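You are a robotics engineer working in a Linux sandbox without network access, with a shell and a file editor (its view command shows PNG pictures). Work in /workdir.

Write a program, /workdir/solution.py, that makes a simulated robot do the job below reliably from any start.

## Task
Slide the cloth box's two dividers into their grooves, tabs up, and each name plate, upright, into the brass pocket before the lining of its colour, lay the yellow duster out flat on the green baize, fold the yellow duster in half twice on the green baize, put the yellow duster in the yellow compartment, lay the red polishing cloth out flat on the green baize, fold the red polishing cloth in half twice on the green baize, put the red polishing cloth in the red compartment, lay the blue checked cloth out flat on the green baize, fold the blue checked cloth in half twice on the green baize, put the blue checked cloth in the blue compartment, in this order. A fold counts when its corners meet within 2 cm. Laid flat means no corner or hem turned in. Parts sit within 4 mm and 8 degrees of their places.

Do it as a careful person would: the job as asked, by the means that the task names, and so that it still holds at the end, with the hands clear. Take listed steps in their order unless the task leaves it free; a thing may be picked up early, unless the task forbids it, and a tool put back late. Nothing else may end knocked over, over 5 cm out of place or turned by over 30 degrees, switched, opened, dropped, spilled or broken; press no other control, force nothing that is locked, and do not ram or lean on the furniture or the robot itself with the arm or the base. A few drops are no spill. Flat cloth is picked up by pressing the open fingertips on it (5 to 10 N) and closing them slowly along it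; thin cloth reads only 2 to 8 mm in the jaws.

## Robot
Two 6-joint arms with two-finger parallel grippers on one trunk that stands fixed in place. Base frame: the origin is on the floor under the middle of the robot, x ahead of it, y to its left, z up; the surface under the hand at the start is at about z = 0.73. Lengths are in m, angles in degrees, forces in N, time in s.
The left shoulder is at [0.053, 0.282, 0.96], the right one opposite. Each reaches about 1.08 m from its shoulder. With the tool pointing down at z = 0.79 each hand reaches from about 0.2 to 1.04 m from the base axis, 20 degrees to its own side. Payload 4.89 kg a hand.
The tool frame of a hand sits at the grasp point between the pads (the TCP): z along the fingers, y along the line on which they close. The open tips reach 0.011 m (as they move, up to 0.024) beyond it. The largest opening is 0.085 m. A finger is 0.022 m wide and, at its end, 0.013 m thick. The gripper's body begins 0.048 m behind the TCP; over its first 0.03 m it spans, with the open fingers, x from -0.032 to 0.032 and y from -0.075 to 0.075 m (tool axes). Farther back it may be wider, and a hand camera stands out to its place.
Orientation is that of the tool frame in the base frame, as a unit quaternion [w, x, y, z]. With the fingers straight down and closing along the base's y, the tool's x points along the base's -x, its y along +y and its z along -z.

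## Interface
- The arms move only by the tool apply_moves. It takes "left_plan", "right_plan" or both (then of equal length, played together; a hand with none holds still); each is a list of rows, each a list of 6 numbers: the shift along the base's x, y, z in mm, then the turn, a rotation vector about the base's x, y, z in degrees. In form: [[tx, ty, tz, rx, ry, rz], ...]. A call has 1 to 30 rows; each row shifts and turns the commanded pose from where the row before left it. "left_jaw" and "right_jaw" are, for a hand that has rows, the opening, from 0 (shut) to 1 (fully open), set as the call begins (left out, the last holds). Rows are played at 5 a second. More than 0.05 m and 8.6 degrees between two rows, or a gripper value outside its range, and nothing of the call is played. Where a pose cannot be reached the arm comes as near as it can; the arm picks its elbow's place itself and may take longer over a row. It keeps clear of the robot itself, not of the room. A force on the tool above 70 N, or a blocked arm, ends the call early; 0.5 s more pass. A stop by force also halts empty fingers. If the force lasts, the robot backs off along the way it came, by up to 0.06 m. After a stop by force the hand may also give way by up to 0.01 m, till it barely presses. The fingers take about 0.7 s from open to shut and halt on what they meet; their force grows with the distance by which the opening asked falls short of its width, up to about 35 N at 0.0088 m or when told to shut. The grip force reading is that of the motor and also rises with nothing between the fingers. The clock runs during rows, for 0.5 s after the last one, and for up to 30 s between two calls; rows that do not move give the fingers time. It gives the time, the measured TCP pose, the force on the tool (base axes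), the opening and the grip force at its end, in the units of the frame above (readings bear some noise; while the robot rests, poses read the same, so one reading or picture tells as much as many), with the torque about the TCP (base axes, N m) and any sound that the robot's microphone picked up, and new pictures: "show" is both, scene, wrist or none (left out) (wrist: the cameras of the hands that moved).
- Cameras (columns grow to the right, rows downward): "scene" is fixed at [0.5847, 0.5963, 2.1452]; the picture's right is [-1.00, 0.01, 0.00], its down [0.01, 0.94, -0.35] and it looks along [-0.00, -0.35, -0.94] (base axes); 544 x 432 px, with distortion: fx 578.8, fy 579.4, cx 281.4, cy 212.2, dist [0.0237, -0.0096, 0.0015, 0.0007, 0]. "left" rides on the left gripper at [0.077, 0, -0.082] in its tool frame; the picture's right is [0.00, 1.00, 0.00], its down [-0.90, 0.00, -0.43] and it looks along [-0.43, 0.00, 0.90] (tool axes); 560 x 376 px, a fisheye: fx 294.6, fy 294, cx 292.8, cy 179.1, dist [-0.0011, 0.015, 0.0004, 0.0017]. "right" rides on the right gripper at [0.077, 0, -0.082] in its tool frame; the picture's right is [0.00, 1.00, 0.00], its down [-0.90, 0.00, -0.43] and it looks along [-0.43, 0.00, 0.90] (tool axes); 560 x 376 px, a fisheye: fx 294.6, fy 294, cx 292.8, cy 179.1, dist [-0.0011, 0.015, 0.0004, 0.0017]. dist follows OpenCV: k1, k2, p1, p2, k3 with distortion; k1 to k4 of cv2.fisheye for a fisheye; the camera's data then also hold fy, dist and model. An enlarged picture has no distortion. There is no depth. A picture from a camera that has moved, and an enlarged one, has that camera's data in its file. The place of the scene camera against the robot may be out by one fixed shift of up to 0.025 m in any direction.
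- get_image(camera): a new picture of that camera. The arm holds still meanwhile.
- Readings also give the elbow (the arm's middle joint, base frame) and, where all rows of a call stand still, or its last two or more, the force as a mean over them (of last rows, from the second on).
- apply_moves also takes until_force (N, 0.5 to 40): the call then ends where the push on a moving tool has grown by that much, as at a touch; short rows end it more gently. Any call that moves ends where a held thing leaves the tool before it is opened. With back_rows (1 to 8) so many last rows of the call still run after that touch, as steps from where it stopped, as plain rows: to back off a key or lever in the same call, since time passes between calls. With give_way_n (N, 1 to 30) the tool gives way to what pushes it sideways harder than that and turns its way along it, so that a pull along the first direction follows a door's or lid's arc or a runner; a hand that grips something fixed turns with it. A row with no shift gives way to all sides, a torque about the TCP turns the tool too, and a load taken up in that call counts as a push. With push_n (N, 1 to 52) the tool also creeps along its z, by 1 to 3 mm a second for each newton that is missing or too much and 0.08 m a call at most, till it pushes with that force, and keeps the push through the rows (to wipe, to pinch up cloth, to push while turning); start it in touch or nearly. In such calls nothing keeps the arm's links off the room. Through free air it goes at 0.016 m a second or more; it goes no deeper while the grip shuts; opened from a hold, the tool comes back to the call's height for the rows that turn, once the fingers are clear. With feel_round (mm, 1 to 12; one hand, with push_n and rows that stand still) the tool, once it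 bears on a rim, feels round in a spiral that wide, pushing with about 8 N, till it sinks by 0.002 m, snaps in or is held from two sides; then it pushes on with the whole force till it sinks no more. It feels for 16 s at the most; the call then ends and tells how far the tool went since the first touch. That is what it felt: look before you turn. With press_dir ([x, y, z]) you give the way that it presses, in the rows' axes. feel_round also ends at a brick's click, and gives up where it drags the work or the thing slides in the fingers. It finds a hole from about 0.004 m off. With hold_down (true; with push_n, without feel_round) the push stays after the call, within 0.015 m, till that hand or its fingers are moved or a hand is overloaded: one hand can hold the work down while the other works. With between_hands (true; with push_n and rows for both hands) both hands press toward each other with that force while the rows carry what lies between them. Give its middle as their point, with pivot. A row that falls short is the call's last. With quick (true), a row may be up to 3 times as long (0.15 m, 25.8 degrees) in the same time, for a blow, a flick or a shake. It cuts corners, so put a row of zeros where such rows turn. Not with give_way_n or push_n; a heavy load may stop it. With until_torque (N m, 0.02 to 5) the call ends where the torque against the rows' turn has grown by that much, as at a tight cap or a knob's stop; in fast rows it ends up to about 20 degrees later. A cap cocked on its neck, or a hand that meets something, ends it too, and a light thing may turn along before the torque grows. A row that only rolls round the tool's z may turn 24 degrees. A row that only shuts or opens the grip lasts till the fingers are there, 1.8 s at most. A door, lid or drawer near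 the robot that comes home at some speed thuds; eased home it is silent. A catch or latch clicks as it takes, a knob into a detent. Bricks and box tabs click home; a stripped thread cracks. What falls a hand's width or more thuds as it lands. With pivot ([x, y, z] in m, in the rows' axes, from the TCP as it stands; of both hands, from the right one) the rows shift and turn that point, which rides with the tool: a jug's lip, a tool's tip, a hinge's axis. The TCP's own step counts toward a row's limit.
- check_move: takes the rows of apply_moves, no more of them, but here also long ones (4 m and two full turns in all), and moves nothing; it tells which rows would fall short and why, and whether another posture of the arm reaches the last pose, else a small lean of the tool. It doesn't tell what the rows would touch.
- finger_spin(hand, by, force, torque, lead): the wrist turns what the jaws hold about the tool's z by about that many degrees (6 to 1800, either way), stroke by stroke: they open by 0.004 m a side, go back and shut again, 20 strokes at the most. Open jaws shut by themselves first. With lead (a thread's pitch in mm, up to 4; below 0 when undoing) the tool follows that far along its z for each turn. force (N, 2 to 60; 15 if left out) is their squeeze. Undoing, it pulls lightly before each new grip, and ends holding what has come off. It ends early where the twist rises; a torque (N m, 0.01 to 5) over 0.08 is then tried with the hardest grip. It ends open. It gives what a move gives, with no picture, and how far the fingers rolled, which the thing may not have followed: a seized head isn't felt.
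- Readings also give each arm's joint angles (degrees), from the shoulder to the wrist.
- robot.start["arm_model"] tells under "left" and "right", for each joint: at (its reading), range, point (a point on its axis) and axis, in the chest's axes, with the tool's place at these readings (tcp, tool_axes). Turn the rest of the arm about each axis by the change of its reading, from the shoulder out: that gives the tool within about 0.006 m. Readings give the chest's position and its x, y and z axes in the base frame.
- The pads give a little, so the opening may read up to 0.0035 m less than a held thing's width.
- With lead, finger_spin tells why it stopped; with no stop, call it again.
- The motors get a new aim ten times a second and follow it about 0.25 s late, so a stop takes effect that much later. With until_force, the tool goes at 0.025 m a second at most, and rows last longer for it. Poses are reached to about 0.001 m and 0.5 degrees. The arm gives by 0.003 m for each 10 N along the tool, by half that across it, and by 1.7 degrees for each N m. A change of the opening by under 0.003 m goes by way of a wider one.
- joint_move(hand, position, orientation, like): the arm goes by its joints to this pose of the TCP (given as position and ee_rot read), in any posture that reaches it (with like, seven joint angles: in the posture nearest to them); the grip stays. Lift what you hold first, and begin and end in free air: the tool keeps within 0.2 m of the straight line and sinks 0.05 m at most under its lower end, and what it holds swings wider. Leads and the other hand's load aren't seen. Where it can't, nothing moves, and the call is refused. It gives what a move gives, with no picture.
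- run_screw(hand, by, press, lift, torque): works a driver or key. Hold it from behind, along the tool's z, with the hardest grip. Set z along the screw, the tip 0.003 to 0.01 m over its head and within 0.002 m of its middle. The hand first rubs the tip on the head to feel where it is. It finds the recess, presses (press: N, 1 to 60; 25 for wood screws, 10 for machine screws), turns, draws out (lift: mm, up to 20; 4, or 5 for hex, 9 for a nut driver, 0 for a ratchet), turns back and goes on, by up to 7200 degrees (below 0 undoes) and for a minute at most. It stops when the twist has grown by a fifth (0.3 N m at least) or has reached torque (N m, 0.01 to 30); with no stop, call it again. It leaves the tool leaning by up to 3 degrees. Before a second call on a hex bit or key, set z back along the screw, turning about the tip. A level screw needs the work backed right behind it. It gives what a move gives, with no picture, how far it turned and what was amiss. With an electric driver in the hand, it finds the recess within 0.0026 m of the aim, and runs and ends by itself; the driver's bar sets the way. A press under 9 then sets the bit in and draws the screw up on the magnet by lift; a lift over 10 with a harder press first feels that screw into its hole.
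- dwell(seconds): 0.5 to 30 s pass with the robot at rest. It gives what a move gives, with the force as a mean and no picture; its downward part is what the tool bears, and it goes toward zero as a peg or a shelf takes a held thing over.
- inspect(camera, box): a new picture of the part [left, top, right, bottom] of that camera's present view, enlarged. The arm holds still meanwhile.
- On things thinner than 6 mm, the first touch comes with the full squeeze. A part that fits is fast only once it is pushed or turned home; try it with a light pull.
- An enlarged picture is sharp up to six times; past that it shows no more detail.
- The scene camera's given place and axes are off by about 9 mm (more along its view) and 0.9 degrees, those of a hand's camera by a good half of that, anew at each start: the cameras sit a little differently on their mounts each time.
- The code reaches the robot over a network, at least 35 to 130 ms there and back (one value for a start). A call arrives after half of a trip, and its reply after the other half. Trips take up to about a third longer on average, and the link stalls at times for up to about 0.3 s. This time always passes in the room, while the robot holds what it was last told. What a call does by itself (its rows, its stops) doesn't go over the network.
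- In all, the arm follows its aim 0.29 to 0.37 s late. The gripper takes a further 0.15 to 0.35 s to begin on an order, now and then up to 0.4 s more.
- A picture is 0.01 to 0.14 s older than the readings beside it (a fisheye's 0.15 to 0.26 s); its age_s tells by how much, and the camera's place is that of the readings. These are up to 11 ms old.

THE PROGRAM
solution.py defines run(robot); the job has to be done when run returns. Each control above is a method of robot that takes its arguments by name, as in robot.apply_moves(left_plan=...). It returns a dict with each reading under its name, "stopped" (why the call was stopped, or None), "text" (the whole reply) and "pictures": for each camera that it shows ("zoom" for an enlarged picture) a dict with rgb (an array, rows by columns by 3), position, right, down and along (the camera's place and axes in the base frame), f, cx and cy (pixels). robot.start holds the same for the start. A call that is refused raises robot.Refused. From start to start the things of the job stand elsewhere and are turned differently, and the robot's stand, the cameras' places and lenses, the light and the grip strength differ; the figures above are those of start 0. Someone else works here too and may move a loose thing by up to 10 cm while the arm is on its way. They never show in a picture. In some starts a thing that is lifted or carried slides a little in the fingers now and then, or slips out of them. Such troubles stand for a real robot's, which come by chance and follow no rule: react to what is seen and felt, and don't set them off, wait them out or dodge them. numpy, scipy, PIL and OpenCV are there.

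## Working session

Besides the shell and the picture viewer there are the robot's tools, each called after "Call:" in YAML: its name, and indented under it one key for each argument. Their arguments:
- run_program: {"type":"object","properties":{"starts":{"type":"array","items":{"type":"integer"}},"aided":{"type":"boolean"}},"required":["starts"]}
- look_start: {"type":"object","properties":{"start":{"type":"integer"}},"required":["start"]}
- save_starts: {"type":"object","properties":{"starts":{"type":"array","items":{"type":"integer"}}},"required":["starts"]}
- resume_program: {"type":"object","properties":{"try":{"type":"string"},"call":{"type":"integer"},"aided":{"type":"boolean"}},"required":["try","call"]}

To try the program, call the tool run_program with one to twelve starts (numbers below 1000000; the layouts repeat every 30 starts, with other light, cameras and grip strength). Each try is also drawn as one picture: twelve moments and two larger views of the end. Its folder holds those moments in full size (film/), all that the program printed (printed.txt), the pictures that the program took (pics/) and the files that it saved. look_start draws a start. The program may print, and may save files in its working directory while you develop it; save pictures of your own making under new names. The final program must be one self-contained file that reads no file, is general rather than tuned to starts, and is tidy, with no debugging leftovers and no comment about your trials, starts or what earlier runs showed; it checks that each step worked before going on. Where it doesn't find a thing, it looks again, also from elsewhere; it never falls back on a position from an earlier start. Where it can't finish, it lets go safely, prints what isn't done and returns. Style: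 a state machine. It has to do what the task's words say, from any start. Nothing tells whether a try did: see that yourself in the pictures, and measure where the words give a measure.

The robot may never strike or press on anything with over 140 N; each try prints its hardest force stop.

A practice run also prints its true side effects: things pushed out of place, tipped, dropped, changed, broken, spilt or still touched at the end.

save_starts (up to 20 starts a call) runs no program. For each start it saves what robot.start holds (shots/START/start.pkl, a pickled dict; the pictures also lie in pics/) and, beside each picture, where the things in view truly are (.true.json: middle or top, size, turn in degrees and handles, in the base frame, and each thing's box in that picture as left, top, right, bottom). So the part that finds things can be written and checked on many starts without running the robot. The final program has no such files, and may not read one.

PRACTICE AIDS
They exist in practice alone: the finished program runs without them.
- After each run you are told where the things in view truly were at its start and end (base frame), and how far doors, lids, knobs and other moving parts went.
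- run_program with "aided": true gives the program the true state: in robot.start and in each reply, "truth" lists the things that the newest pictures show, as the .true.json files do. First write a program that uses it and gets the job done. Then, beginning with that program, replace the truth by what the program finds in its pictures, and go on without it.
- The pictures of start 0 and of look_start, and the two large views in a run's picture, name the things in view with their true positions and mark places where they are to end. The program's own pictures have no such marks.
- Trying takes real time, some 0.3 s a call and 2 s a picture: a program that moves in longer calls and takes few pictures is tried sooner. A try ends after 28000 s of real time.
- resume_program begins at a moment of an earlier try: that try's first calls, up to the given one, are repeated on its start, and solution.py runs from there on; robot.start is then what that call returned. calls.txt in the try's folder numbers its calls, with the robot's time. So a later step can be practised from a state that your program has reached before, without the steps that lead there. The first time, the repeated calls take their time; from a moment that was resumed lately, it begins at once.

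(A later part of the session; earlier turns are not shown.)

```bash
cd /workdir; cat exp/e9.py exp/common.py dev/dbg.py build.py sh.sh
```

```text
import json
def truth_of(colour):
    for t in _S.get('truth') or []:
        if t['name'].startswith(colour) and ('cloth' in t['name'] or 'duster' in t['name']): return {k:v for k,v in t.items() if k not in ('name','box')}
def find(body,table,colour):
    h='right' if colour=='blue' else 'left'
    c=table.at(*{'yellow':(-0.04,0.36),'red':(0.23,0.36),'blue':(0,-0.28)}[colour])
    table.send({OTHER[h]:None,h:body.viewpoint(h,c,0.38,0,14)},rest=2,jaws={h:WIDEST})
    plan=Plan(c[:2]-0.17,c[:2]+0.17,table.level+0.004,0.001)
    ok=plan.points[...,1]>table.middle[1]+0.245 if colour=='red' else (plan.points[...,0]<table.middle[0]+0.16)&(plan.points[...,1]>table.middle[1]-0.37)
    o=Outline([body.look(h)],colour,plan,ok)
    return h,o
def state(o,colour,name):
    q=o.quadrilateral(); sd=np.array([np.linalg.norm(a-b) for a,b in sides(q)]); cs=[o.corner_near(p,0.02) for p in q]
    dbg(name,colour,'area',round(o.area,4),'sides',sd,'stray',round(o.straying(q),4),[c and (round(c.angle),round(c.blunt*1000)) for c in cs],truth_of(colour))
    return q,sd,cs
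def flat(o,colour):
    q,sd,cs=state(o,colour,'state')
    return sd.min()>0.258 and o.straying(q)<0.013 and o.area>0.07
def closeups(cloth,pts,name):
    body,table=cloth.body,cloth.table
    body.shift({h:0.05*UP for h in HANDS}); ims=[]
    for h in HANDS:
        v=body.look(h)
        p=min(pts,key=lambda p:np.linalg.norm(p-body.pose(h).p[:2])); c=v.project(at(p,table.level+0.004))
        z=body.look(h,[max(c[0]-75,0),max(c[1]-75,0),min(c[0]+75,559),min(c[1]+75,375)])
        plan=Plan(p-0.04,p+0.04,table.level+0.004,0.0004); im=np.ascontiguousarray(z.colours(plan.points))
        cv2.circle(im,tuple(int(x) for x in plan.pixel(p)),2,(255,0,255),-1); ims.append(im[::-1,::-1])
    dbg_image(name,np.vstack(ims))
def carry(cloth,o,edge,inward,goal):
    body,table=cloth.body,cloth.table
    h='left' if goal[1]>table.middle[1]+0.0 else 'right'
    p=edge.mean(0)+0.012*inward; w=0.045
    yaw=wrap(heading(inward)+90,180); r=body.stance(h,at(p,table.level+0.02),yaw).r
    table.send({OTHER[h]:None}); table.send({h:tips_at(at(p,table.level+0.1),r,w)},jaws={h:w})
    body.travel({h:[tips_at(at(p,table.level+z),r,w) for z in (0.025,0.006)]},step=0.03); body.pinch([h])
    T=lambda xy,z:tips_at(at(xy,table.level+z),body.stance(h,at(xy,table.level+z+0.025),yaw).r,0)
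    body.travel({h:[T(p+inward*0.05,0.08),T(p+inward*0.09,0.2)]},step=0.04); dbg('carry grip',body.opening(h))
    scene(body,table,0.25)
    way=-inward; g=goal[:2]
    body.travel({h:[T(g,0.2),T(g-way*0.02,0.135),T(g-way*0.075,0.13),T(g-way*0.07,0.11),T(g+way*0.01,0.035),T(g+way*0.04,0.022)]},step=0.03)
    body.stay([h],1,jaw=0.02); body.shift({h:at(way*0.015,0.02)},step=0.015); body.shift({h:0.08*UP})
    table.send({h:body.viewpoint(h,goal,0.27,0,12)},jaws={h:WIDEST},rest=2)
    v=body.look(h); dbg('carried',truth_of(cloth.colour)); plan_image(v,table,'box',(),(0.13,0.13),goal)
def run(robot):
    body,table=setup(robot)
    for k,colour in enumerate(('yellow','red','blue')):
      try:
        cloth=Cloth(colour,body,table); cloth.rng=np.random.default_rng(start_number()*3+k)
        for n in range(3):
            try: cloth.bring(*find(body,table,colour)); break
            except Trouble as e: dbg('trouble',e)
        for n in range(8):
            o=cloth.look()
            if flat(o,colour) or n==7:
                dbg_outline(colour,o,[],'end'); break
            for name,a,b in holds(o,cloth.rng):
                stand=cloth.pair.arrange(a,b,cloth.hanging)
                if stand is not None: break
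            dbg_outline(colour,o,[a,b],name); dbg('hold',name,stand)
            try: cloth.lay(stand,name=='hem')
            except Trouble as e:
                dbg('trouble',e); cloth.pair.move([[*table.middle,0.05,90,0.2]]); body.stay(HANDS,1,jaw=0.04)
        q=o.quadrilateral()
        kept=cloth.fold(q[[3,2]],q[[0,1]],0.012); closeups(cloth,kept,'c1')
        o=cloth.look(); q,_,_=state(o,colour,'fold1'); dbg_outline('fold1',o,kept)
        kept=cloth.fold(q[[0,3]],q[[1,2]],0.016); closeups(cloth,kept,'c2')
        o=cloth.look(); q,_,_=state(o,colour,'fold2'); dbg_outline('fold2',o,kept)
        goal=np.array([t['top'] for t in TRUTH(robot) if t['name']==colour+' compartment'][0])
        carry(cloth,o,q[[0,1]],unit(q[[3,2]].mean(0)-q[[0,1]].mean(0)),goal)
      except Trouble as e:
        dbg('FAILED',e); return
def TRUTH(robot): return robot.start['truth']
import pickle, os
def setup(robot):
    if 'arm_model' not in robot.start or 'left_position' not in robot.start:
        st=pickle.load(open(f'/workdir/shots/{start_number()}/start.pkl','rb'))
        r=robot.apply_moves(left_plan=[[0]*6])
        r['arm_model']=st['arm_model']; r['chest position']=st['chest position']; robot.start=r
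    body=Body(robot); table=Table(body)
    f=f'/workdir/dev/cal/{start_number()}.pkl'
    if os.path.exists(f):
        m,table.middle,table.level,table.near=pickle.load(open(f,'rb')); body.mounts.update(m)
    else:
        table.survey(); dbg_save(f,(body.mounts,table.middle,table.level,table.near))
    return body,table
def scene(body,table,half=0.3):
    v=View('scene',pickle.load(open(f'/workdir/shots/{start_number()}/start.pkl','rb'))['pictures']['scene'])
    c=v.project(table.at(0,0,0.03)); r=half*v.focal[0]/np.linalg.norm(v.pose.p-table.at(0,0))
    return body.look('scene',[max(c[0]-r*1.25,0),max(c[1]-r,0),min(c[0]+r*1.25,543),min(c[1]+r,431)])
def plan_image(view,table,name,marks=(),half=(0.2,0.26),centre=None):
    c=table.middle if centre is None else centre[:2]
    plan=Plan(c-half,c+half,table.level+0.002,0.001)
    im=np.ascontiguousarray(view.colours(plan.points))
    for m in marks: cv2.circle(im,tuple(int(x) for x in plan.pixel(m)),5,(255,0,255),1)
    dbg_image(name,im[::-1,::-1])
def outline(view,table,colour,centre=None,half=(0.2,0.26)):
    c=table.middle if centre is None else centre[:2]
    plan=Plan(c-half,c+half,table.level+0.002,0.001)
    m=biggest_patch(morph(morph(coloured(view.colours(plan.points),colour),cv2.MORPH_CLOSE,7),cv2.MORPH_OPEN,3))
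    cs,_=cv2.findContours(m.astype(np.uint8),cv2.RETR_EXTERNAL,cv2.CHAIN_APPROX_NONE)
    return plan.place(max(cs,key=len)[:,0]),m.sum()*1e-6
def pinch(body,table,poses,width=0.04,high=0.05):
    hands=list(poses)
    table.send({h:Pose(at(p.p,table.level+0.125),p.r) for h,p in poses.items()},jaws={h:width for h in hands})
    body.travel({h:[Pose(at(p.p,table.level+high),p.r)] for h,p in poses.items()},step=0.03)
    for h in hands:
        body.shift({h:-(high-0.015)*UP},step=0.005,until_force=4)
    body.stay(hands,2,push_n=7)
    body.stay(hands,2,jaw=0,push_n=7)

def tail(o,r=0.03):
    k=np.argmin(o[:,0]); n=len(o)
    def walk(s):
        j=k
        while np.linalg.norm(o[j%n]-o[k])<r: j+=s
        return unit(o[j%n]-o[k])
    a,b=walk(1),walk(-1)
    dbg('tail',o[k],np.degrees(np.arccos(a@b)))
    return o[k],unit(a+b)
def grip_pose(body,hand,p,d,z):
    best=None
    for off in (90,-90):
        yaw=wrap(heading(d)+off)
        c=abs(wrap(yaw-body.outward(hand,p)))+0.5*abs(wrap(-135*SIDE[hand]+off-body.outward(hand,p)))
        if best is None or c<best[0]: best=(c,yaw,off)
    return body.stance(hand,at(p,z),best[1]),best[2]
def lay_two(body,table,off,name,final=False,start=0.17,inw=135):
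    x0=table.near-table.middle[0]-0.06
    def P(h,x,d,z): return Pose(table.at(x,SIDE[h]*d/2,z),pointing(wrap(-inw*SIDE[h]+off[h])))
    up={h:Pose(at(body.pose(h).p,table.level+0.30),body.pose(h).r) for h in HANDS}
    mid=(up['left'].p+up['right'].p)/2
    up={h:Pose(mid+unit(up[h].p-mid)*0.10,up[h].r) for h in HANDS}
    body.travel({h:[up[h],P(h,x0,0.2,0.33)] for h in HANDS},step=0.035)
    body.shift({h:[0,0.075*SIDE[h],0] for h in HANDS},step=0.005,until_force=3)
    body.stay(HANDS,2)
    d=body.pose('left').p[1]-body.pose('right').p[1]; dbg('taut',d,body.force('left'),body.force('right'))
    d-=0.006
    scene(body,table)
    body.travel({h:[P(h,x0,d,0.11),P(h,x0+0.06,d,0.06)] for h in HANDS},step=0.04)
    body.travel({h:[P(h,0.08,d,0.05),P(h,0.115,d,0.032)] for h in HANDS},step=0.03)
    return d
def top_view(body,table,h,name):
    table.send({h:body.viewpoint(h,table.at(-0.0,0.0),0.39,0,13,10,-90*SIDE[h])},rest=2,jaws={h:WIDEST})
    v=body.look(h); plan_image(v,table,name); return v

def own(body,h):
    return body.look(h,[293-75,179-25,293+75,179+125])
def watch(body,table,h,p,az,dist=0.2,lean=55):
    """hand h looks at p from the side, pointing toward az"""
    pose=body.viewpoint(h,p,dist,az,12,lean,az)
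    table.send({h:pose},rest=2,jaws={h:WIDEST})
def zoom_at(body,h,p,half=0.06):
    v=View(h,body.robot.start['pictures'][h]) if False else None
    pose=body.pose(h); R=pose.r
    cam=Pose(pose(CAMERA),R@np.array([[0,1,0],[-0.9,0,-0.43],[-0.43,0,0.9]]).T)
    c=cam.inverse()(p); r=np.hypot(c[0],c[1]); a=np.arctan2(r,c[2]); px=c[:2]/r*a*294+[290,182]
    w=half/np.linalg.norm(c)*294
    return body.look(h,[max(px[0]-w*1.4,0),max(px[1]-w,0),min(px[0]+w*1.4,559),min(px[1]+w,375)])
def take_tail(body,table,h,colour,off,name,w=0.045,inset=0.026):
    for k in range(3):
        v=top_view(body,table,h,name); o,area=outline(v,table,colour)
        tip,d=tail(o)
        pose,off[h]=grip_pose(body,h,tip+inset*d,d,table.level+0.025)
        pinch(body,table,{h:pose},w)
        body.shift({h:0.06*UP},step=0.02); own(body,h)
        dbg('grip',body.opening(h))
        if body.opening(h)>0.0006: return
def heap(body,table,h,colour,c):
    table.send({OTHER[h]:None,h:body.viewpoint(h,at(c,table.level),0.33,0,14)},rest=2,jaws={h:WIDEST})
    v=body.look(h); o,area=outline(v,table,colour,c,(0.17,0.14)); m=o.mean(0)
    k=np.argmax(np.linalg.norm(o-m,axis=1)); d=unit(m-o[k]); p=o[k]+0.025*d
    yaw=wrap(heading(d)+90,180)
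    pinch(body,table,{h:Pose(at(p,0),pointing(yaw))},0.045)
    r=body.pose(h).r; y=0.09*SIDE[h]
    x0=table.near-table.middle[0]-0.06
    body.travel({h:[body.stance(h,at(p,table.level+0.40),yaw),Pose(table.at(x0,y,0.40),pointing(0))]})
    body.travel({h:[Pose(table.at(x0,y,0.12),pointing(0)),Pose(table.at(x0+0.06,y,0.06),pointing(0)),Pose(table.at(0.13,y,0.08),pointing(0)),Pose(table.at(0.15,y+0.03*SIDE[h],0.20),pointing(0))]},step=0.04)
def corner_at(o,k,r=0.03):
    n=len(o); out=[]
    for s in (1,-1):
        j=k
        while np.linalg.norm(o[j%n]-o[k])<r: j+=s
        u=unit(o[j%n]-o[k])
        while abs(j-k)<n//2:
            j+=s; pts=o[np.arange(k,j,s)%n]-o[k]; w=unit(pts[-1])
            if np.abs(pts@across(w)).max()>0.005: break
            u=w; L=np.linalg.norm(pts[-1])
        out.append((u,np.linalg.norm(o[j%n]-o[k])))
    return out
def heap(body,table,h,colour,c):
    table.send({OTHER[h]:None,h:body.viewpoint(h,at(c,table.level),0.33,0,14)},rest=2,jaws={h:WIDEST})
    v=body.look(h); o,area=outline(v,table,colour,c,(0.17,0.14)); m=o.mean(0)
    k=np.argmax(np.linalg.norm(o-m,axis=1)); d=unit(m-o[k]); p=o[k]+0.018*d
    yaw=wrap(heading(d)+90,180); off=round(wrap(yaw-heading(d)))
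    plan_image(v,table,'heap',[p],(0.17,0.14),c)
    pinch(body,table,{h:Pose(at(p,0),pointing(yaw))},0.045)
    s=SIDE[h]; x0=table.near-table.middle[0]-0.05; R=pointing(0)
    body.travel({h:[body.stance(h,at(p,table.level+0.38),yaw),Pose(table.at(x0,-0.08*s,0.38),R)]})
    body.travel({h:[Pose(table.at(x0,-0.1*s,0.12),R),Pose(table.at(x0+0.06,-0.08*s,0.06),R),Pose(table.at(0.11,0.2*s,0.06),R)]},step=0.045)
    return off
def take(body,table,h,colour,off,name,hem=False,w=0.045,inset=0.02):
    for k in range(3):
        v=top_view(body,table,h,name); o,area=outline(v,table,colour)
        k=np.argmax(np.linalg.norm(o-body.pose(OTHER[h]).p[:2],axis=1)) if hem else np.argmin(o[:,0])
        (u1,l1),(u2,l2)=sorted(corner_at(o,k),key=lambda e:-e[1]); d=unit(u1+u2); p=o[k]+inset*d
        dbg('tail',o[k],np.degrees(np.arccos(u1@u2)),l1,l2,'dist',np.linalg.norm(o[k]-body.pose(OTHER[h]).p[:2]))
        if hem:
            d=unit(u2-u1*(u1@u2)); p=o[k]+u1*min(0.085,l1-0.025)+0.012*d
        plan_image(v,table,name+'m',[p]); 
        pose,off[h]=grip_pose(body,h,p,d,table.level+0.025)
        pinch(body,table,{h:pose},w)
        body.shift({h:0.06*UP},step=0.03); own(body,h)
        dbg('grip',body.opening(h))
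        if body.opening(h)>0.0006: return
def lay_two(body,table,off,d0,z_end=0.032,x_end=0.10):
    x0=table.near-table.middle[0]-0.05
    def P(h,x,d,z): return Pose(table.at(x,SIDE[h]*d/2,z),pointing(wrap(-135*SIDE[h]+off[h])))
    mid=(body.pose('left').p+body.pose('right').p)/2
    up={h:Pose(at(mid+unit(at(body.pose(h).p-mid,0))*0.10,table.level+0.27),body.pose(h).r) for h in HANDS}
    body.travel({h:[up[h],P(h,x0,0.2,0.30)] for h in HANDS},step=0.045)
    body.shift({h:[0,0.075*SIDE[h],0] for h in HANDS},step=0.005,until_force=2)
    d=body.pose('left').p[1]-body.pose('right').p[1]; dbg('taut',d,body.force('left'),body.force('right'))
    d-=0.008
    body.travel({h:[P(h,x0,d,0.13),P(h,x0+0.06,d,0.07),P(h,x_end,d,z_end)] for h in HANDS},step=0.04)
    return d
def top_view(body,table,h,name):
    table.send({h:body.viewpoint(h,table.at(-0.015,0.0),0.39,0,13,8,-90*SIDE[h])},rest=2,jaws={h:WIDEST})
    v=body.look(h); return v
def square(v,table,colour,name):
    o,area=outline(v,table,colour)
    box=cv2.boxPoints(cv2.minAreaRect((o*1000).astype(np.float32)))/1000
    c=box.mean(0); box=np.array(sorted(box,key=lambda p:heading(p-c)))  # near-right, far-right, far-left, near-left
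    dbg(name,'area',area,'sides',[round(np.linalg.norm(a-b),4) for a,b in sides(box)],'gaps',[round(np.linalg.norm(o-b,axis=1).min(),4) for b in box],'centre',c-table.middle)
    plan_image(v,table,name,box)
    return box
import os, pickle, sys, time, re
import numpy as np, cv2
np.set_printoptions(precision=4, suppress=True, linewidth=220)
_S = {"log": None, "n": 0, "t0": time.time(), "t": 0, "v": 0, "im": 0, "off": False}
def dbg(*a):
    if _S["off"]:
        if _S["off"] == "print": print(*a)
        return
    if _S["log"] is None: _S["log"] = open("log.txt", "a")
    print(f"[c{_S['n']} t{_S['t']:.0f} r{time.time()-_S['t0']:.0f}]", *a, file=_S["log"], flush=True)
def dbg_call(body, plans, jaws, options):
    r = body.readings; _S["n"] += 1; _S["t"] = r["t"]
    extra = [l[:170] for l in r["text"].split("\n") if not l.startswith(("left_", "right_", "t:", "chest", "left joints", "right joints", "stops so far"))]
    o = ""
    for k, p in plans.items():
        h = k[:-5]
        o += f" {h[0].upper()}{len(p)} {np.array(r[h+'_position'])} F{r.get(h+'_mean force', r[h+'_contact_force'])} w{r[h+'_opening']*1000:.1f}"
    dbg("  mv", o, options or "", extra or "")
def dbg_view(camera, picture, mount, grip=None):
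    _S["n"] += 1; _S["v"] += 1
    os.makedirs("views", exist_ok=True)
    p = dict(picture); p["rgb"] = cv2.imencode(".png", p["rgb"])[1]
    pickle.dump((camera, p, mount, grip and (grip[0].p, grip[0].r, grip[1])), open(f"views/{_S['n']:04d}.pkl", "wb"))
    dbg("  look", camera)
def load_view(f):
    camera, p, mount, *g = pickle.load(open(f, "rb")); p["rgb"] = cv2.imdecode(p["rgb"], 1)
    load_view.grip = g[0] if g else None
    return camera, p, mount
def dbg_image(name, rgb):
    if _S["off"]:
        _S["last"] = rgb; return
    os.makedirs("dbg", exist_ok=True); _S["im"] += 1
    cv2.imwrite(f"dbg/{_S['n']:04d}_{_S['im']:03d}_{name}.jpg", np.ascontiguousarray(np.clip(rgb, 0, 255).astype(np.uint8)[..., ::-1]), [cv2.IMWRITE_JPEG_QUALITY, 92])
def start_number():
    m = re.search(r"start(\d+)", os.getcwd()); return int(m.group(1)) if m else -1
def dbg_save(name, obj):
    pickle.dump(obj, open(name, "wb"))

def get_view(L, f):
    c, p, m = load_view(f); g = load_view.grip
    return L.View(c, p, m, g and (L.Pose(g[0], g[1]), g[2]))
def dbg_outline(name, outline, marks=(), text=""):
    im = np.ascontiguousarray(outline.picture).astype(np.uint8); P = outline.plan
    px = lambda p: tuple(int(round(v)) for v in P.pixel(p))
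    for c in getattr(outline, "corners", []):
        for u, L in c.legs: cv2.line(im, px(c.tip), px(c.tip + u * L), (255, 255, 255), 1)
    for m in marks: cv2.circle(im, px(m), 7, (255, 0, 255), 2)
    im = np.ascontiguousarray(im[::-1, ::-1])
    cv2.putText(im, f"{text} {outline.area:.4f}", (4, im.shape[0] - 6), 0, 0.6, (0, 0, 0), 3)
    cv2.putText(im, f"{text} {outline.area:.4f}", (4, im.shape[0] - 6), 0, 0.6, (255, 255, 255), 1)
    dbg_image(name, im)
#!/usr/bin/env python3
"""build.py [experiment.py ...] : development build;  build.py final : the clean file"""
import sys,glob,re
args=sys.argv[1:]
parts=[open(f).read().rstrip('\n')+'\n' for f in sorted(glob.glob('/workdir/src/*.py'))]
src='\n\n'.join(parts)
hook="import sys; sys.path.insert(0, '/workdir/dev'); from dbg import *; from dbg import _S\n"
open('/workdir/dev/lib.py','w').write(hook+src)
if args==['final']:
    src=''.join(l for l in src.splitlines(True) if not l.rstrip().endswith('#DBG'))
    assert 'dbg' not in src.lower()
else:
    src=hook+src+''.join('\n\n'+open(a).read() for a in (['/workdir/exp/common.py']+args if args else []))
open('/workdir/solution.py','w').write(src)
compile(src,'solution.py','exec')
#!/bin/bash
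# sh.sh cols scale globs...  -> v/a.png
c=$1; s=$2; shift; shift
python3 /workdir/mo.py /workdir/v/a.png $c $s "$@"
```

Call:
run_program:
  starts: [0,1,2,4,19,26]
  aided: true

```text
start 0: the program ran to its end; ended at 201 s after 129 calls; force stops 0; side effects: none; picture: runs/015_start0/film.png
truly, at the start (base frame, m): cloth box middle [0.885, -0.061, 0.755], turned -91.0 degrees; divider middle [0.816, -0.378, 0.768], turned -88.0 degrees; divider middle [0.818, -0.422, 0.768], turned -88.0 degrees; red name plate middle [0.58, -0.386, 0.766], turned -109.0 degrees; yellow name plate middle [0.625, -0.402, 0.766], turned -109.0 degrees; blue name plate middle [0.535, -0.37, 0.766], turned -109.0 degrees; yellow duster middle [0.57, 0.346, 0.747]; green baize top [0.618, 0.04, 0.73], turned -90.0 degrees; yellow compartment top [0.892, -0.061, 0.736], turned -91.0 degrees; red polishing cloth middle [0.835, 0.399, 0.746]; red compartment top [0.897, 0.115, 0.736], turned -91.0 degrees; blue checked cloth middle [0.592, -0.246, 0.744]; blue compartment top [0.888, -0.237, 0.736], turned -91.0 degrees; plate block middle [0.58, -0.386, 0.74], turned -109.0 degrees; slotted block middle [0.817, -0.4, 0.74], turned -88.0 degrees
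truly, at the end (base frame, m): cloth box middle [0.867, -0.06, 0.755], turned -88.0 degrees; divider middle [0.816, -0.378, 0.768], turned -88.0 degrees; divider middle [0.818, -0.422, 0.768], turned -88.0 degrees; red name plate middle [0.58, -0.386, 0.766], turned -109.0 degrees; yellow name plate middle [0.625, -0.402, 0.766], turned -109.0 degrees; blue name plate middle [0.535, -0.37, 0.766], turned -109.0 degrees; yellow duster middle [0.832, -0.04, 0.755]; green baize top [0.618, 0.04, 0.73], turned -90.0 degrees; yellow compartment top [0.873, -0.06, 0.736], turned -88.0 degrees; red polishing cloth middle [0.66, 0.028, 0.734]; red compartment top [0.868, 0.116, 0.736], turned -88.0 degrees; blue checked cloth middle [0.592, -0.246, 0.744]; blue compartment top [0.879, -0.236, 0.736], turned -88.0 degrees; plate block middle [0.58, -0.386, 0.74], turned -109.0 degrees; slotted block middle [0.817, -0.4, 0.74], turned -88.0 degrees
truly, parts that move: door lever turns from 0 (shut) to 40 (open) degrees: -0 at the start, -0 to -0 on the way, -0 at the end

start 1: the program ran to its end; ended at 155 s after 91 calls; force stops 0; side effects: none; picture: runs/015_start1/film.png
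truly, at the start (base frame, m): cloth box middle [0.886, -0.194, 0.755], turned -89.0 degrees; divider middle [0.829, -0.519, 0.768], turned -82.0 degrees; divider middle [0.836, -0.562, 0.768], turned -82.0 degrees; red name plate middle [0.58, -0.53, 0.766], turned -99.0 degrees; yellow name plate middle [0.628, -0.538, 0.766], turned -99.0 degrees; blue name plate middle [0.533, -0.523, 0.766], turned -99.0 degrees; yellow duster middle [0.6, 0.272, 0.746]; green baize top [0.618, -0.11, 0.73], turned -90.0 degrees; yellow compartment top [0.893, -0.193, 0.736], turned -89.0 degrees; red polishing cloth middle [0.848, 0.239, 0.747]; red compartment top [0.89, -0.017, 0.736], turned -89.0 degrees; blue checked cloth middle [0.639, -0.41, 0.754]; blue compartment top [0.896, -0.369, 0.736], turned -89.0 degrees; plate block middle [0.58, -0.53, 0.74], turned -99.0 degrees
truly, at the end (base frame, m): cloth box middle [0.874, -0.19, 0.755], turned -87.0 degrees; divider middle [0.829, -0.519, 0.768], turned -82.0 degrees; divider middle [0.836, -0.562, 0.768], turned -82.0 degrees; red name plate middle [0.58, -0.53, 0.766], turned -99.0 degrees; yellow name plate middle [0.628, -0.538, 0.766], turned -99.0 degrees; blue name plate middle [0.533, -0.523, 0.766], turned -99.0 degrees; yellow duster middle [0.62, -0.108, 0.732]; green baize top [0.618, -0.11, 0.73], turned -90.0 degrees; yellow compartment top [0.881, -0.189, 0.736], turned -87.0 degrees; red polishing cloth middle [0.848, 0.239, 0.747]; red compartment top [0.87, -0.013, 0.736], turned -87.0 degrees; blue checked cloth middle [0.639, -0.41, 0.754]; blue compartment top [0.892, -0.365, 0.736], turned -87.0 degrees; plate block middle [0.58, -0.53, 0.74], turned -99.0 degrees; slotted block middle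 [0.832, -0.541, 0.74], turned -82.0 degrees

start 2: the program ran to its end; ended at 97 s after 52 calls; force stops 0; side effects: none; picture: runs/015_start2/film.png
truly, at the start (base frame, m): cloth box middle [0.83, -0.139, 0.755], turned -88.0 degrees; divider middle [0.765, -0.483, 0.768], turned -87.0 degrees; divider middle [0.767, -0.527, 0.768], turned -87.0 degrees; red name plate middle [0.522, -0.473, 0.766], turned -104.0 degrees; yellow name plate middle [0.568, -0.485, 0.766], turned -104.0 degrees; blue name plate middle [0.475, -0.462, 0.766], turned -104.0 degrees; yellow duster middle [0.49, 0.344, 0.746]; green baize top [0.568, -0.06, 0.73], turned -90.0 degrees; yellow compartment top [0.837, -0.139, 0.736], turned -88.0 degrees; red polishing cloth middle [0.8, 0.322, 0.746]; red compartment top [0.83, 0.037, 0.736], turned -88.0 degrees; blue checked cloth middle [0.563, -0.331, 0.746]; blue compartment top [0.845, -0.315, 0.736], turned -88.0 degrees; plate block middle [0.522, -0.473, 0.74], turned -104.0 degrees; slotted block middle [0.766, -0.505, 0.74], turned -87.0 degrees
truly, at the end (base frame, m): cloth box middle [0.809, -0.133, 0.755], turned -90.0 degrees; divider middle [0.765, -0.483, 0.768], turned -87.0 degrees; divider middle [0.767, -0.527, 0.768], turned -87.0 degrees; red name plate middle [0.522, -0.473, 0.766], turned -104.0 degrees; yellow name plate middle [0.568, -0.485, 0.766], turned -104.0 degrees; blue name plate middle [0.475, -0.462, 0.766], turned -104.0 degrees; yellow duster middle [0.613, -0.087, 0.74]; green baize top [0.568, -0.06, 0.73], turned -90.0 degrees; yellow compartment top [0.816, -0.133, 0.736], turned -90.0 degrees; red polishing cloth middle [0.8, 0.322, 0.746]; red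 compartment top [0.815, 0.043, 0.736], turned -90.0 degrees; blue checked cloth middle [0.563, -0.331, 0.746]; blue compartment top [0.816, -0.309, 0.736], turned -90.0 degrees; plate block middle [0.522, -0.473, 0.74], turned -104.0 degrees; slotted block middle [0.766, -0.505, 0.74], turned -87.0 degrees

start 4: the program ran to its end; ended at 501 s after 320 calls; force stops 0; side effects: none; picture: runs/015_start4/film.png
truly, at the start (base frame, m): cloth box middle [0.788, 0.026, 0.755], turned -91.0 degrees; divider middle [0.673, -0.308, 0.768], turned -101.0 degrees; divider middle [0.664, -0.351, 0.768], turned -101.0 degrees; red name plate middle [0.452, -0.309, 0.766], turned -79.0 degrees; yellow name plate middle [0.499, -0.3, 0.766], turned -79.0 degrees; blue name plate middle [0.405, -0.318, 0.766], turned -79.0 degrees; yellow duster middle [0.457, 0.5, 0.747]; green baize top [0.517, 0.09, 0.73], turned -90.0 degrees; yellow compartment top [0.794, 0.026, 0.736], turned -91.0 degrees; red polishing cloth middle [0.738, 0.412, 0.746]; red compartment top [0.796, 0.202, 0.736], turned -91.0 degrees; blue checked cloth middle [0.511, -0.19, 0.748]; blue compartment top [0.792, -0.15, 0.736], turned -91.0 degrees; slotted block middle [0.668, -0.33, 0.74], turned -101.0 degrees; plate block middle [0.452, -0.309, 0.74], turned -79.0 degrees
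truly, at the end (base frame, m): cloth box middle [0.788, 0.026, 0.755], turned -91.0 degrees; divider middle [0.673, -0.308, 0.768], turned -101.0 degrees; divider middle [0.664, -0.351, 0.768], turned -101.0 degrees; red name plate middle [0.452, -0.309, 0.766], turned -79.0 degrees; yellow name plate middle [0.499, -0.3, 0.766], turned -79.0 degrees; blue name plate middle [0.405, -0.318, 0.766], turned -79.0 degrees; yellow duster middle [0.767, 0.037, 0.753]; green baize top [0.517, 0.09, 0.73], turned -90.0 degrees; yellow compartment top [0.794, 0.026, 0.736], turned -91.0 degrees; red polishing cloth middle [0.784, 0.206, 0.748]; red compartment top [0.796, 0.202, 0.736], turned -91.0 degrees; blue checked cloth middle [0.721, -0.098, 0.76]; blue compartment top [0.792, -0.15, 0.736], turned -91.0 degrees; slotted block middle [0.668, -0.33, 0.74], turned -101.0 degrees; plate block middle [0.452, -0.309, 0.74], turned -79.0 degrees
truly, parts that move: door lever turns from 0 (shut) to 40 (open) degrees: -0 at the start, -0 to -0 on the way, -0 at the end

start 19: the program ran to its end; ended at 114 s after 61 calls; force stops 0; side effects: none; picture: runs/015_start19/film.png
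truly, at the start (base frame, m): cloth box middle [0.93, -0.136, 0.755], turned -89.0 degrees; divider middle [0.881, -0.455, 0.768], turned -97.0 degrees; divider middle [0.875, -0.498, 0.768], turned -97.0 degrees; red name plate middle [0.632, -0.492, 0.766], turned -68.0 degrees; yellow name plate middle [0.677, -0.474, 0.766], turned -68.0 degrees; blue name plate middle [0.588, -0.51, 0.766], turned -68.0 degrees; yellow duster middle [0.639, 0.279, 0.748]; green baize top [0.668, -0.06, 0.73], turned -90.0 degrees; yellow compartment top [0.937, -0.136, 0.736], turned -89.0 degrees; red polishing cloth middle [0.909, 0.285, 0.746]; red compartment top [0.934, 0.04, 0.736], turned -89.0 degrees; blue checked cloth middle [0.696, -0.344, 0.745]; blue compartment top [0.941, -0.312, 0.736], turned -89.0 degrees; plate block middle [0.632, -0.492, 0.74], turned -68.0 degrees; slotted block middle [0.878, -0.476, 0.74], turned -97.0 degrees
truly, at the end (base frame, m): cloth box middle [0.909, -0.151, 0.755], turned -90.0 degrees; divider middle [0.881, -0.455, 0.768], turned -97.0 degrees; divider middle [0.875, -0.498, 0.768], turned -97.0 degrees; red name plate middle [0.632, -0.492, 0.766], turned -68.0 degrees; yellow name plate middle [0.677, -0.474, 0.766], turned -68.0 degrees; blue name plate middle [0.588, -0.51, 0.766], turned -68.0 degrees; yellow duster middle [0.759, -0.044, 0.742]; green baize top [0.668, -0.06, 0.73], turned -90.0 degrees; yellow compartment top [0.916, -0.151, 0.736], turned -90.0 degrees; red polishing cloth middle [0.909, 0.285, 0.746]; red compartment top [0.916, 0.025, 0.736], turned -90.0 degrees; blue checked cloth middle [0.696, -0.344, 0.745]; blue compartment top [0.916, -0.327, 0.736], turned -90.0 degrees; plate block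 middle [0.632, -0.492, 0.74], turned -68.0 degrees; slotted block middle [0.878, -0.476, 0.74], turned -97.0 degrees

start 26: the program ran to its end; ended at 66 s after 38 calls; force stops 0; side effects: none; picture: runs/015_start26/film.png
truly, at the start (base frame, m): cloth box middle [0.828, -0.334, 0.755], turned -93.0 degrees; divider middle [0.751, -0.679, 0.768], turned -93.0 degrees; divider middle [0.748, -0.723, 0.768], turned -93.0 degrees; red name plate middle [0.523, -0.661, 0.766], turned -62.0 degrees; yellow name plate middle [0.566, -0.639, 0.766], turned -62.0 degrees; blue name plate middle [0.481, -0.683, 0.766], turned -62.0 degrees; yellow duster middle [0.501, 0.082, 0.745]; green baize top [0.568, -0.26, 0.73], turned -90.0 degrees; yellow compartment top [0.835, -0.334, 0.736], turned -93.0 degrees; red polishing cloth middle [0.797, 0.087, 0.744]; red compartment top [0.844, -0.159, 0.736], turned -93.0 degrees; blue checked cloth middle [0.578, -0.532, 0.748]; blue compartment top [0.826, -0.51, 0.736], turned -93.0 degrees; plate block middle [0.523, -0.661, 0.74], turned -62.0 degrees; slotted block middle [0.75, -0.701, 0.74], turned -93.0 degrees
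truly, at the end (base frame, m): cloth box middle [0.828, -0.334, 0.755], turned -93.0 degrees; divider middle [0.751, -0.679, 0.768], turned -93.0 degrees; divider middle [0.748, -0.723, 0.768], turned -93.0 degrees; red name plate middle [0.523, -0.661, 0.766], turned -62.0 degrees; yellow name plate middle [0.566, -0.639, 0.766], turned -62.0 degrees; blue name plate middle [0.481, -0.683, 0.766], turned -62.0 degrees; yellow duster middle [0.562, -0.264, 0.732]; green baize top [0.568, -0.26, 0.73], turned -90.0 degrees; yellow compartment top [0.835, -0.334, 0.736], turned -93.0 degrees; red polishing cloth middle [0.797, 0.087, 0.744]; red compartment top [0.844, -0.159, 0.736], turned -93.0 degrees; blue checked cloth middle [0.578, -0.532, 0.748]; blue compartment top [0.826, -0.51, 0.736], turned -93.0 degrees; plate block middle [0.523, -0.661, 0.74], turned -62.0 degrees
```

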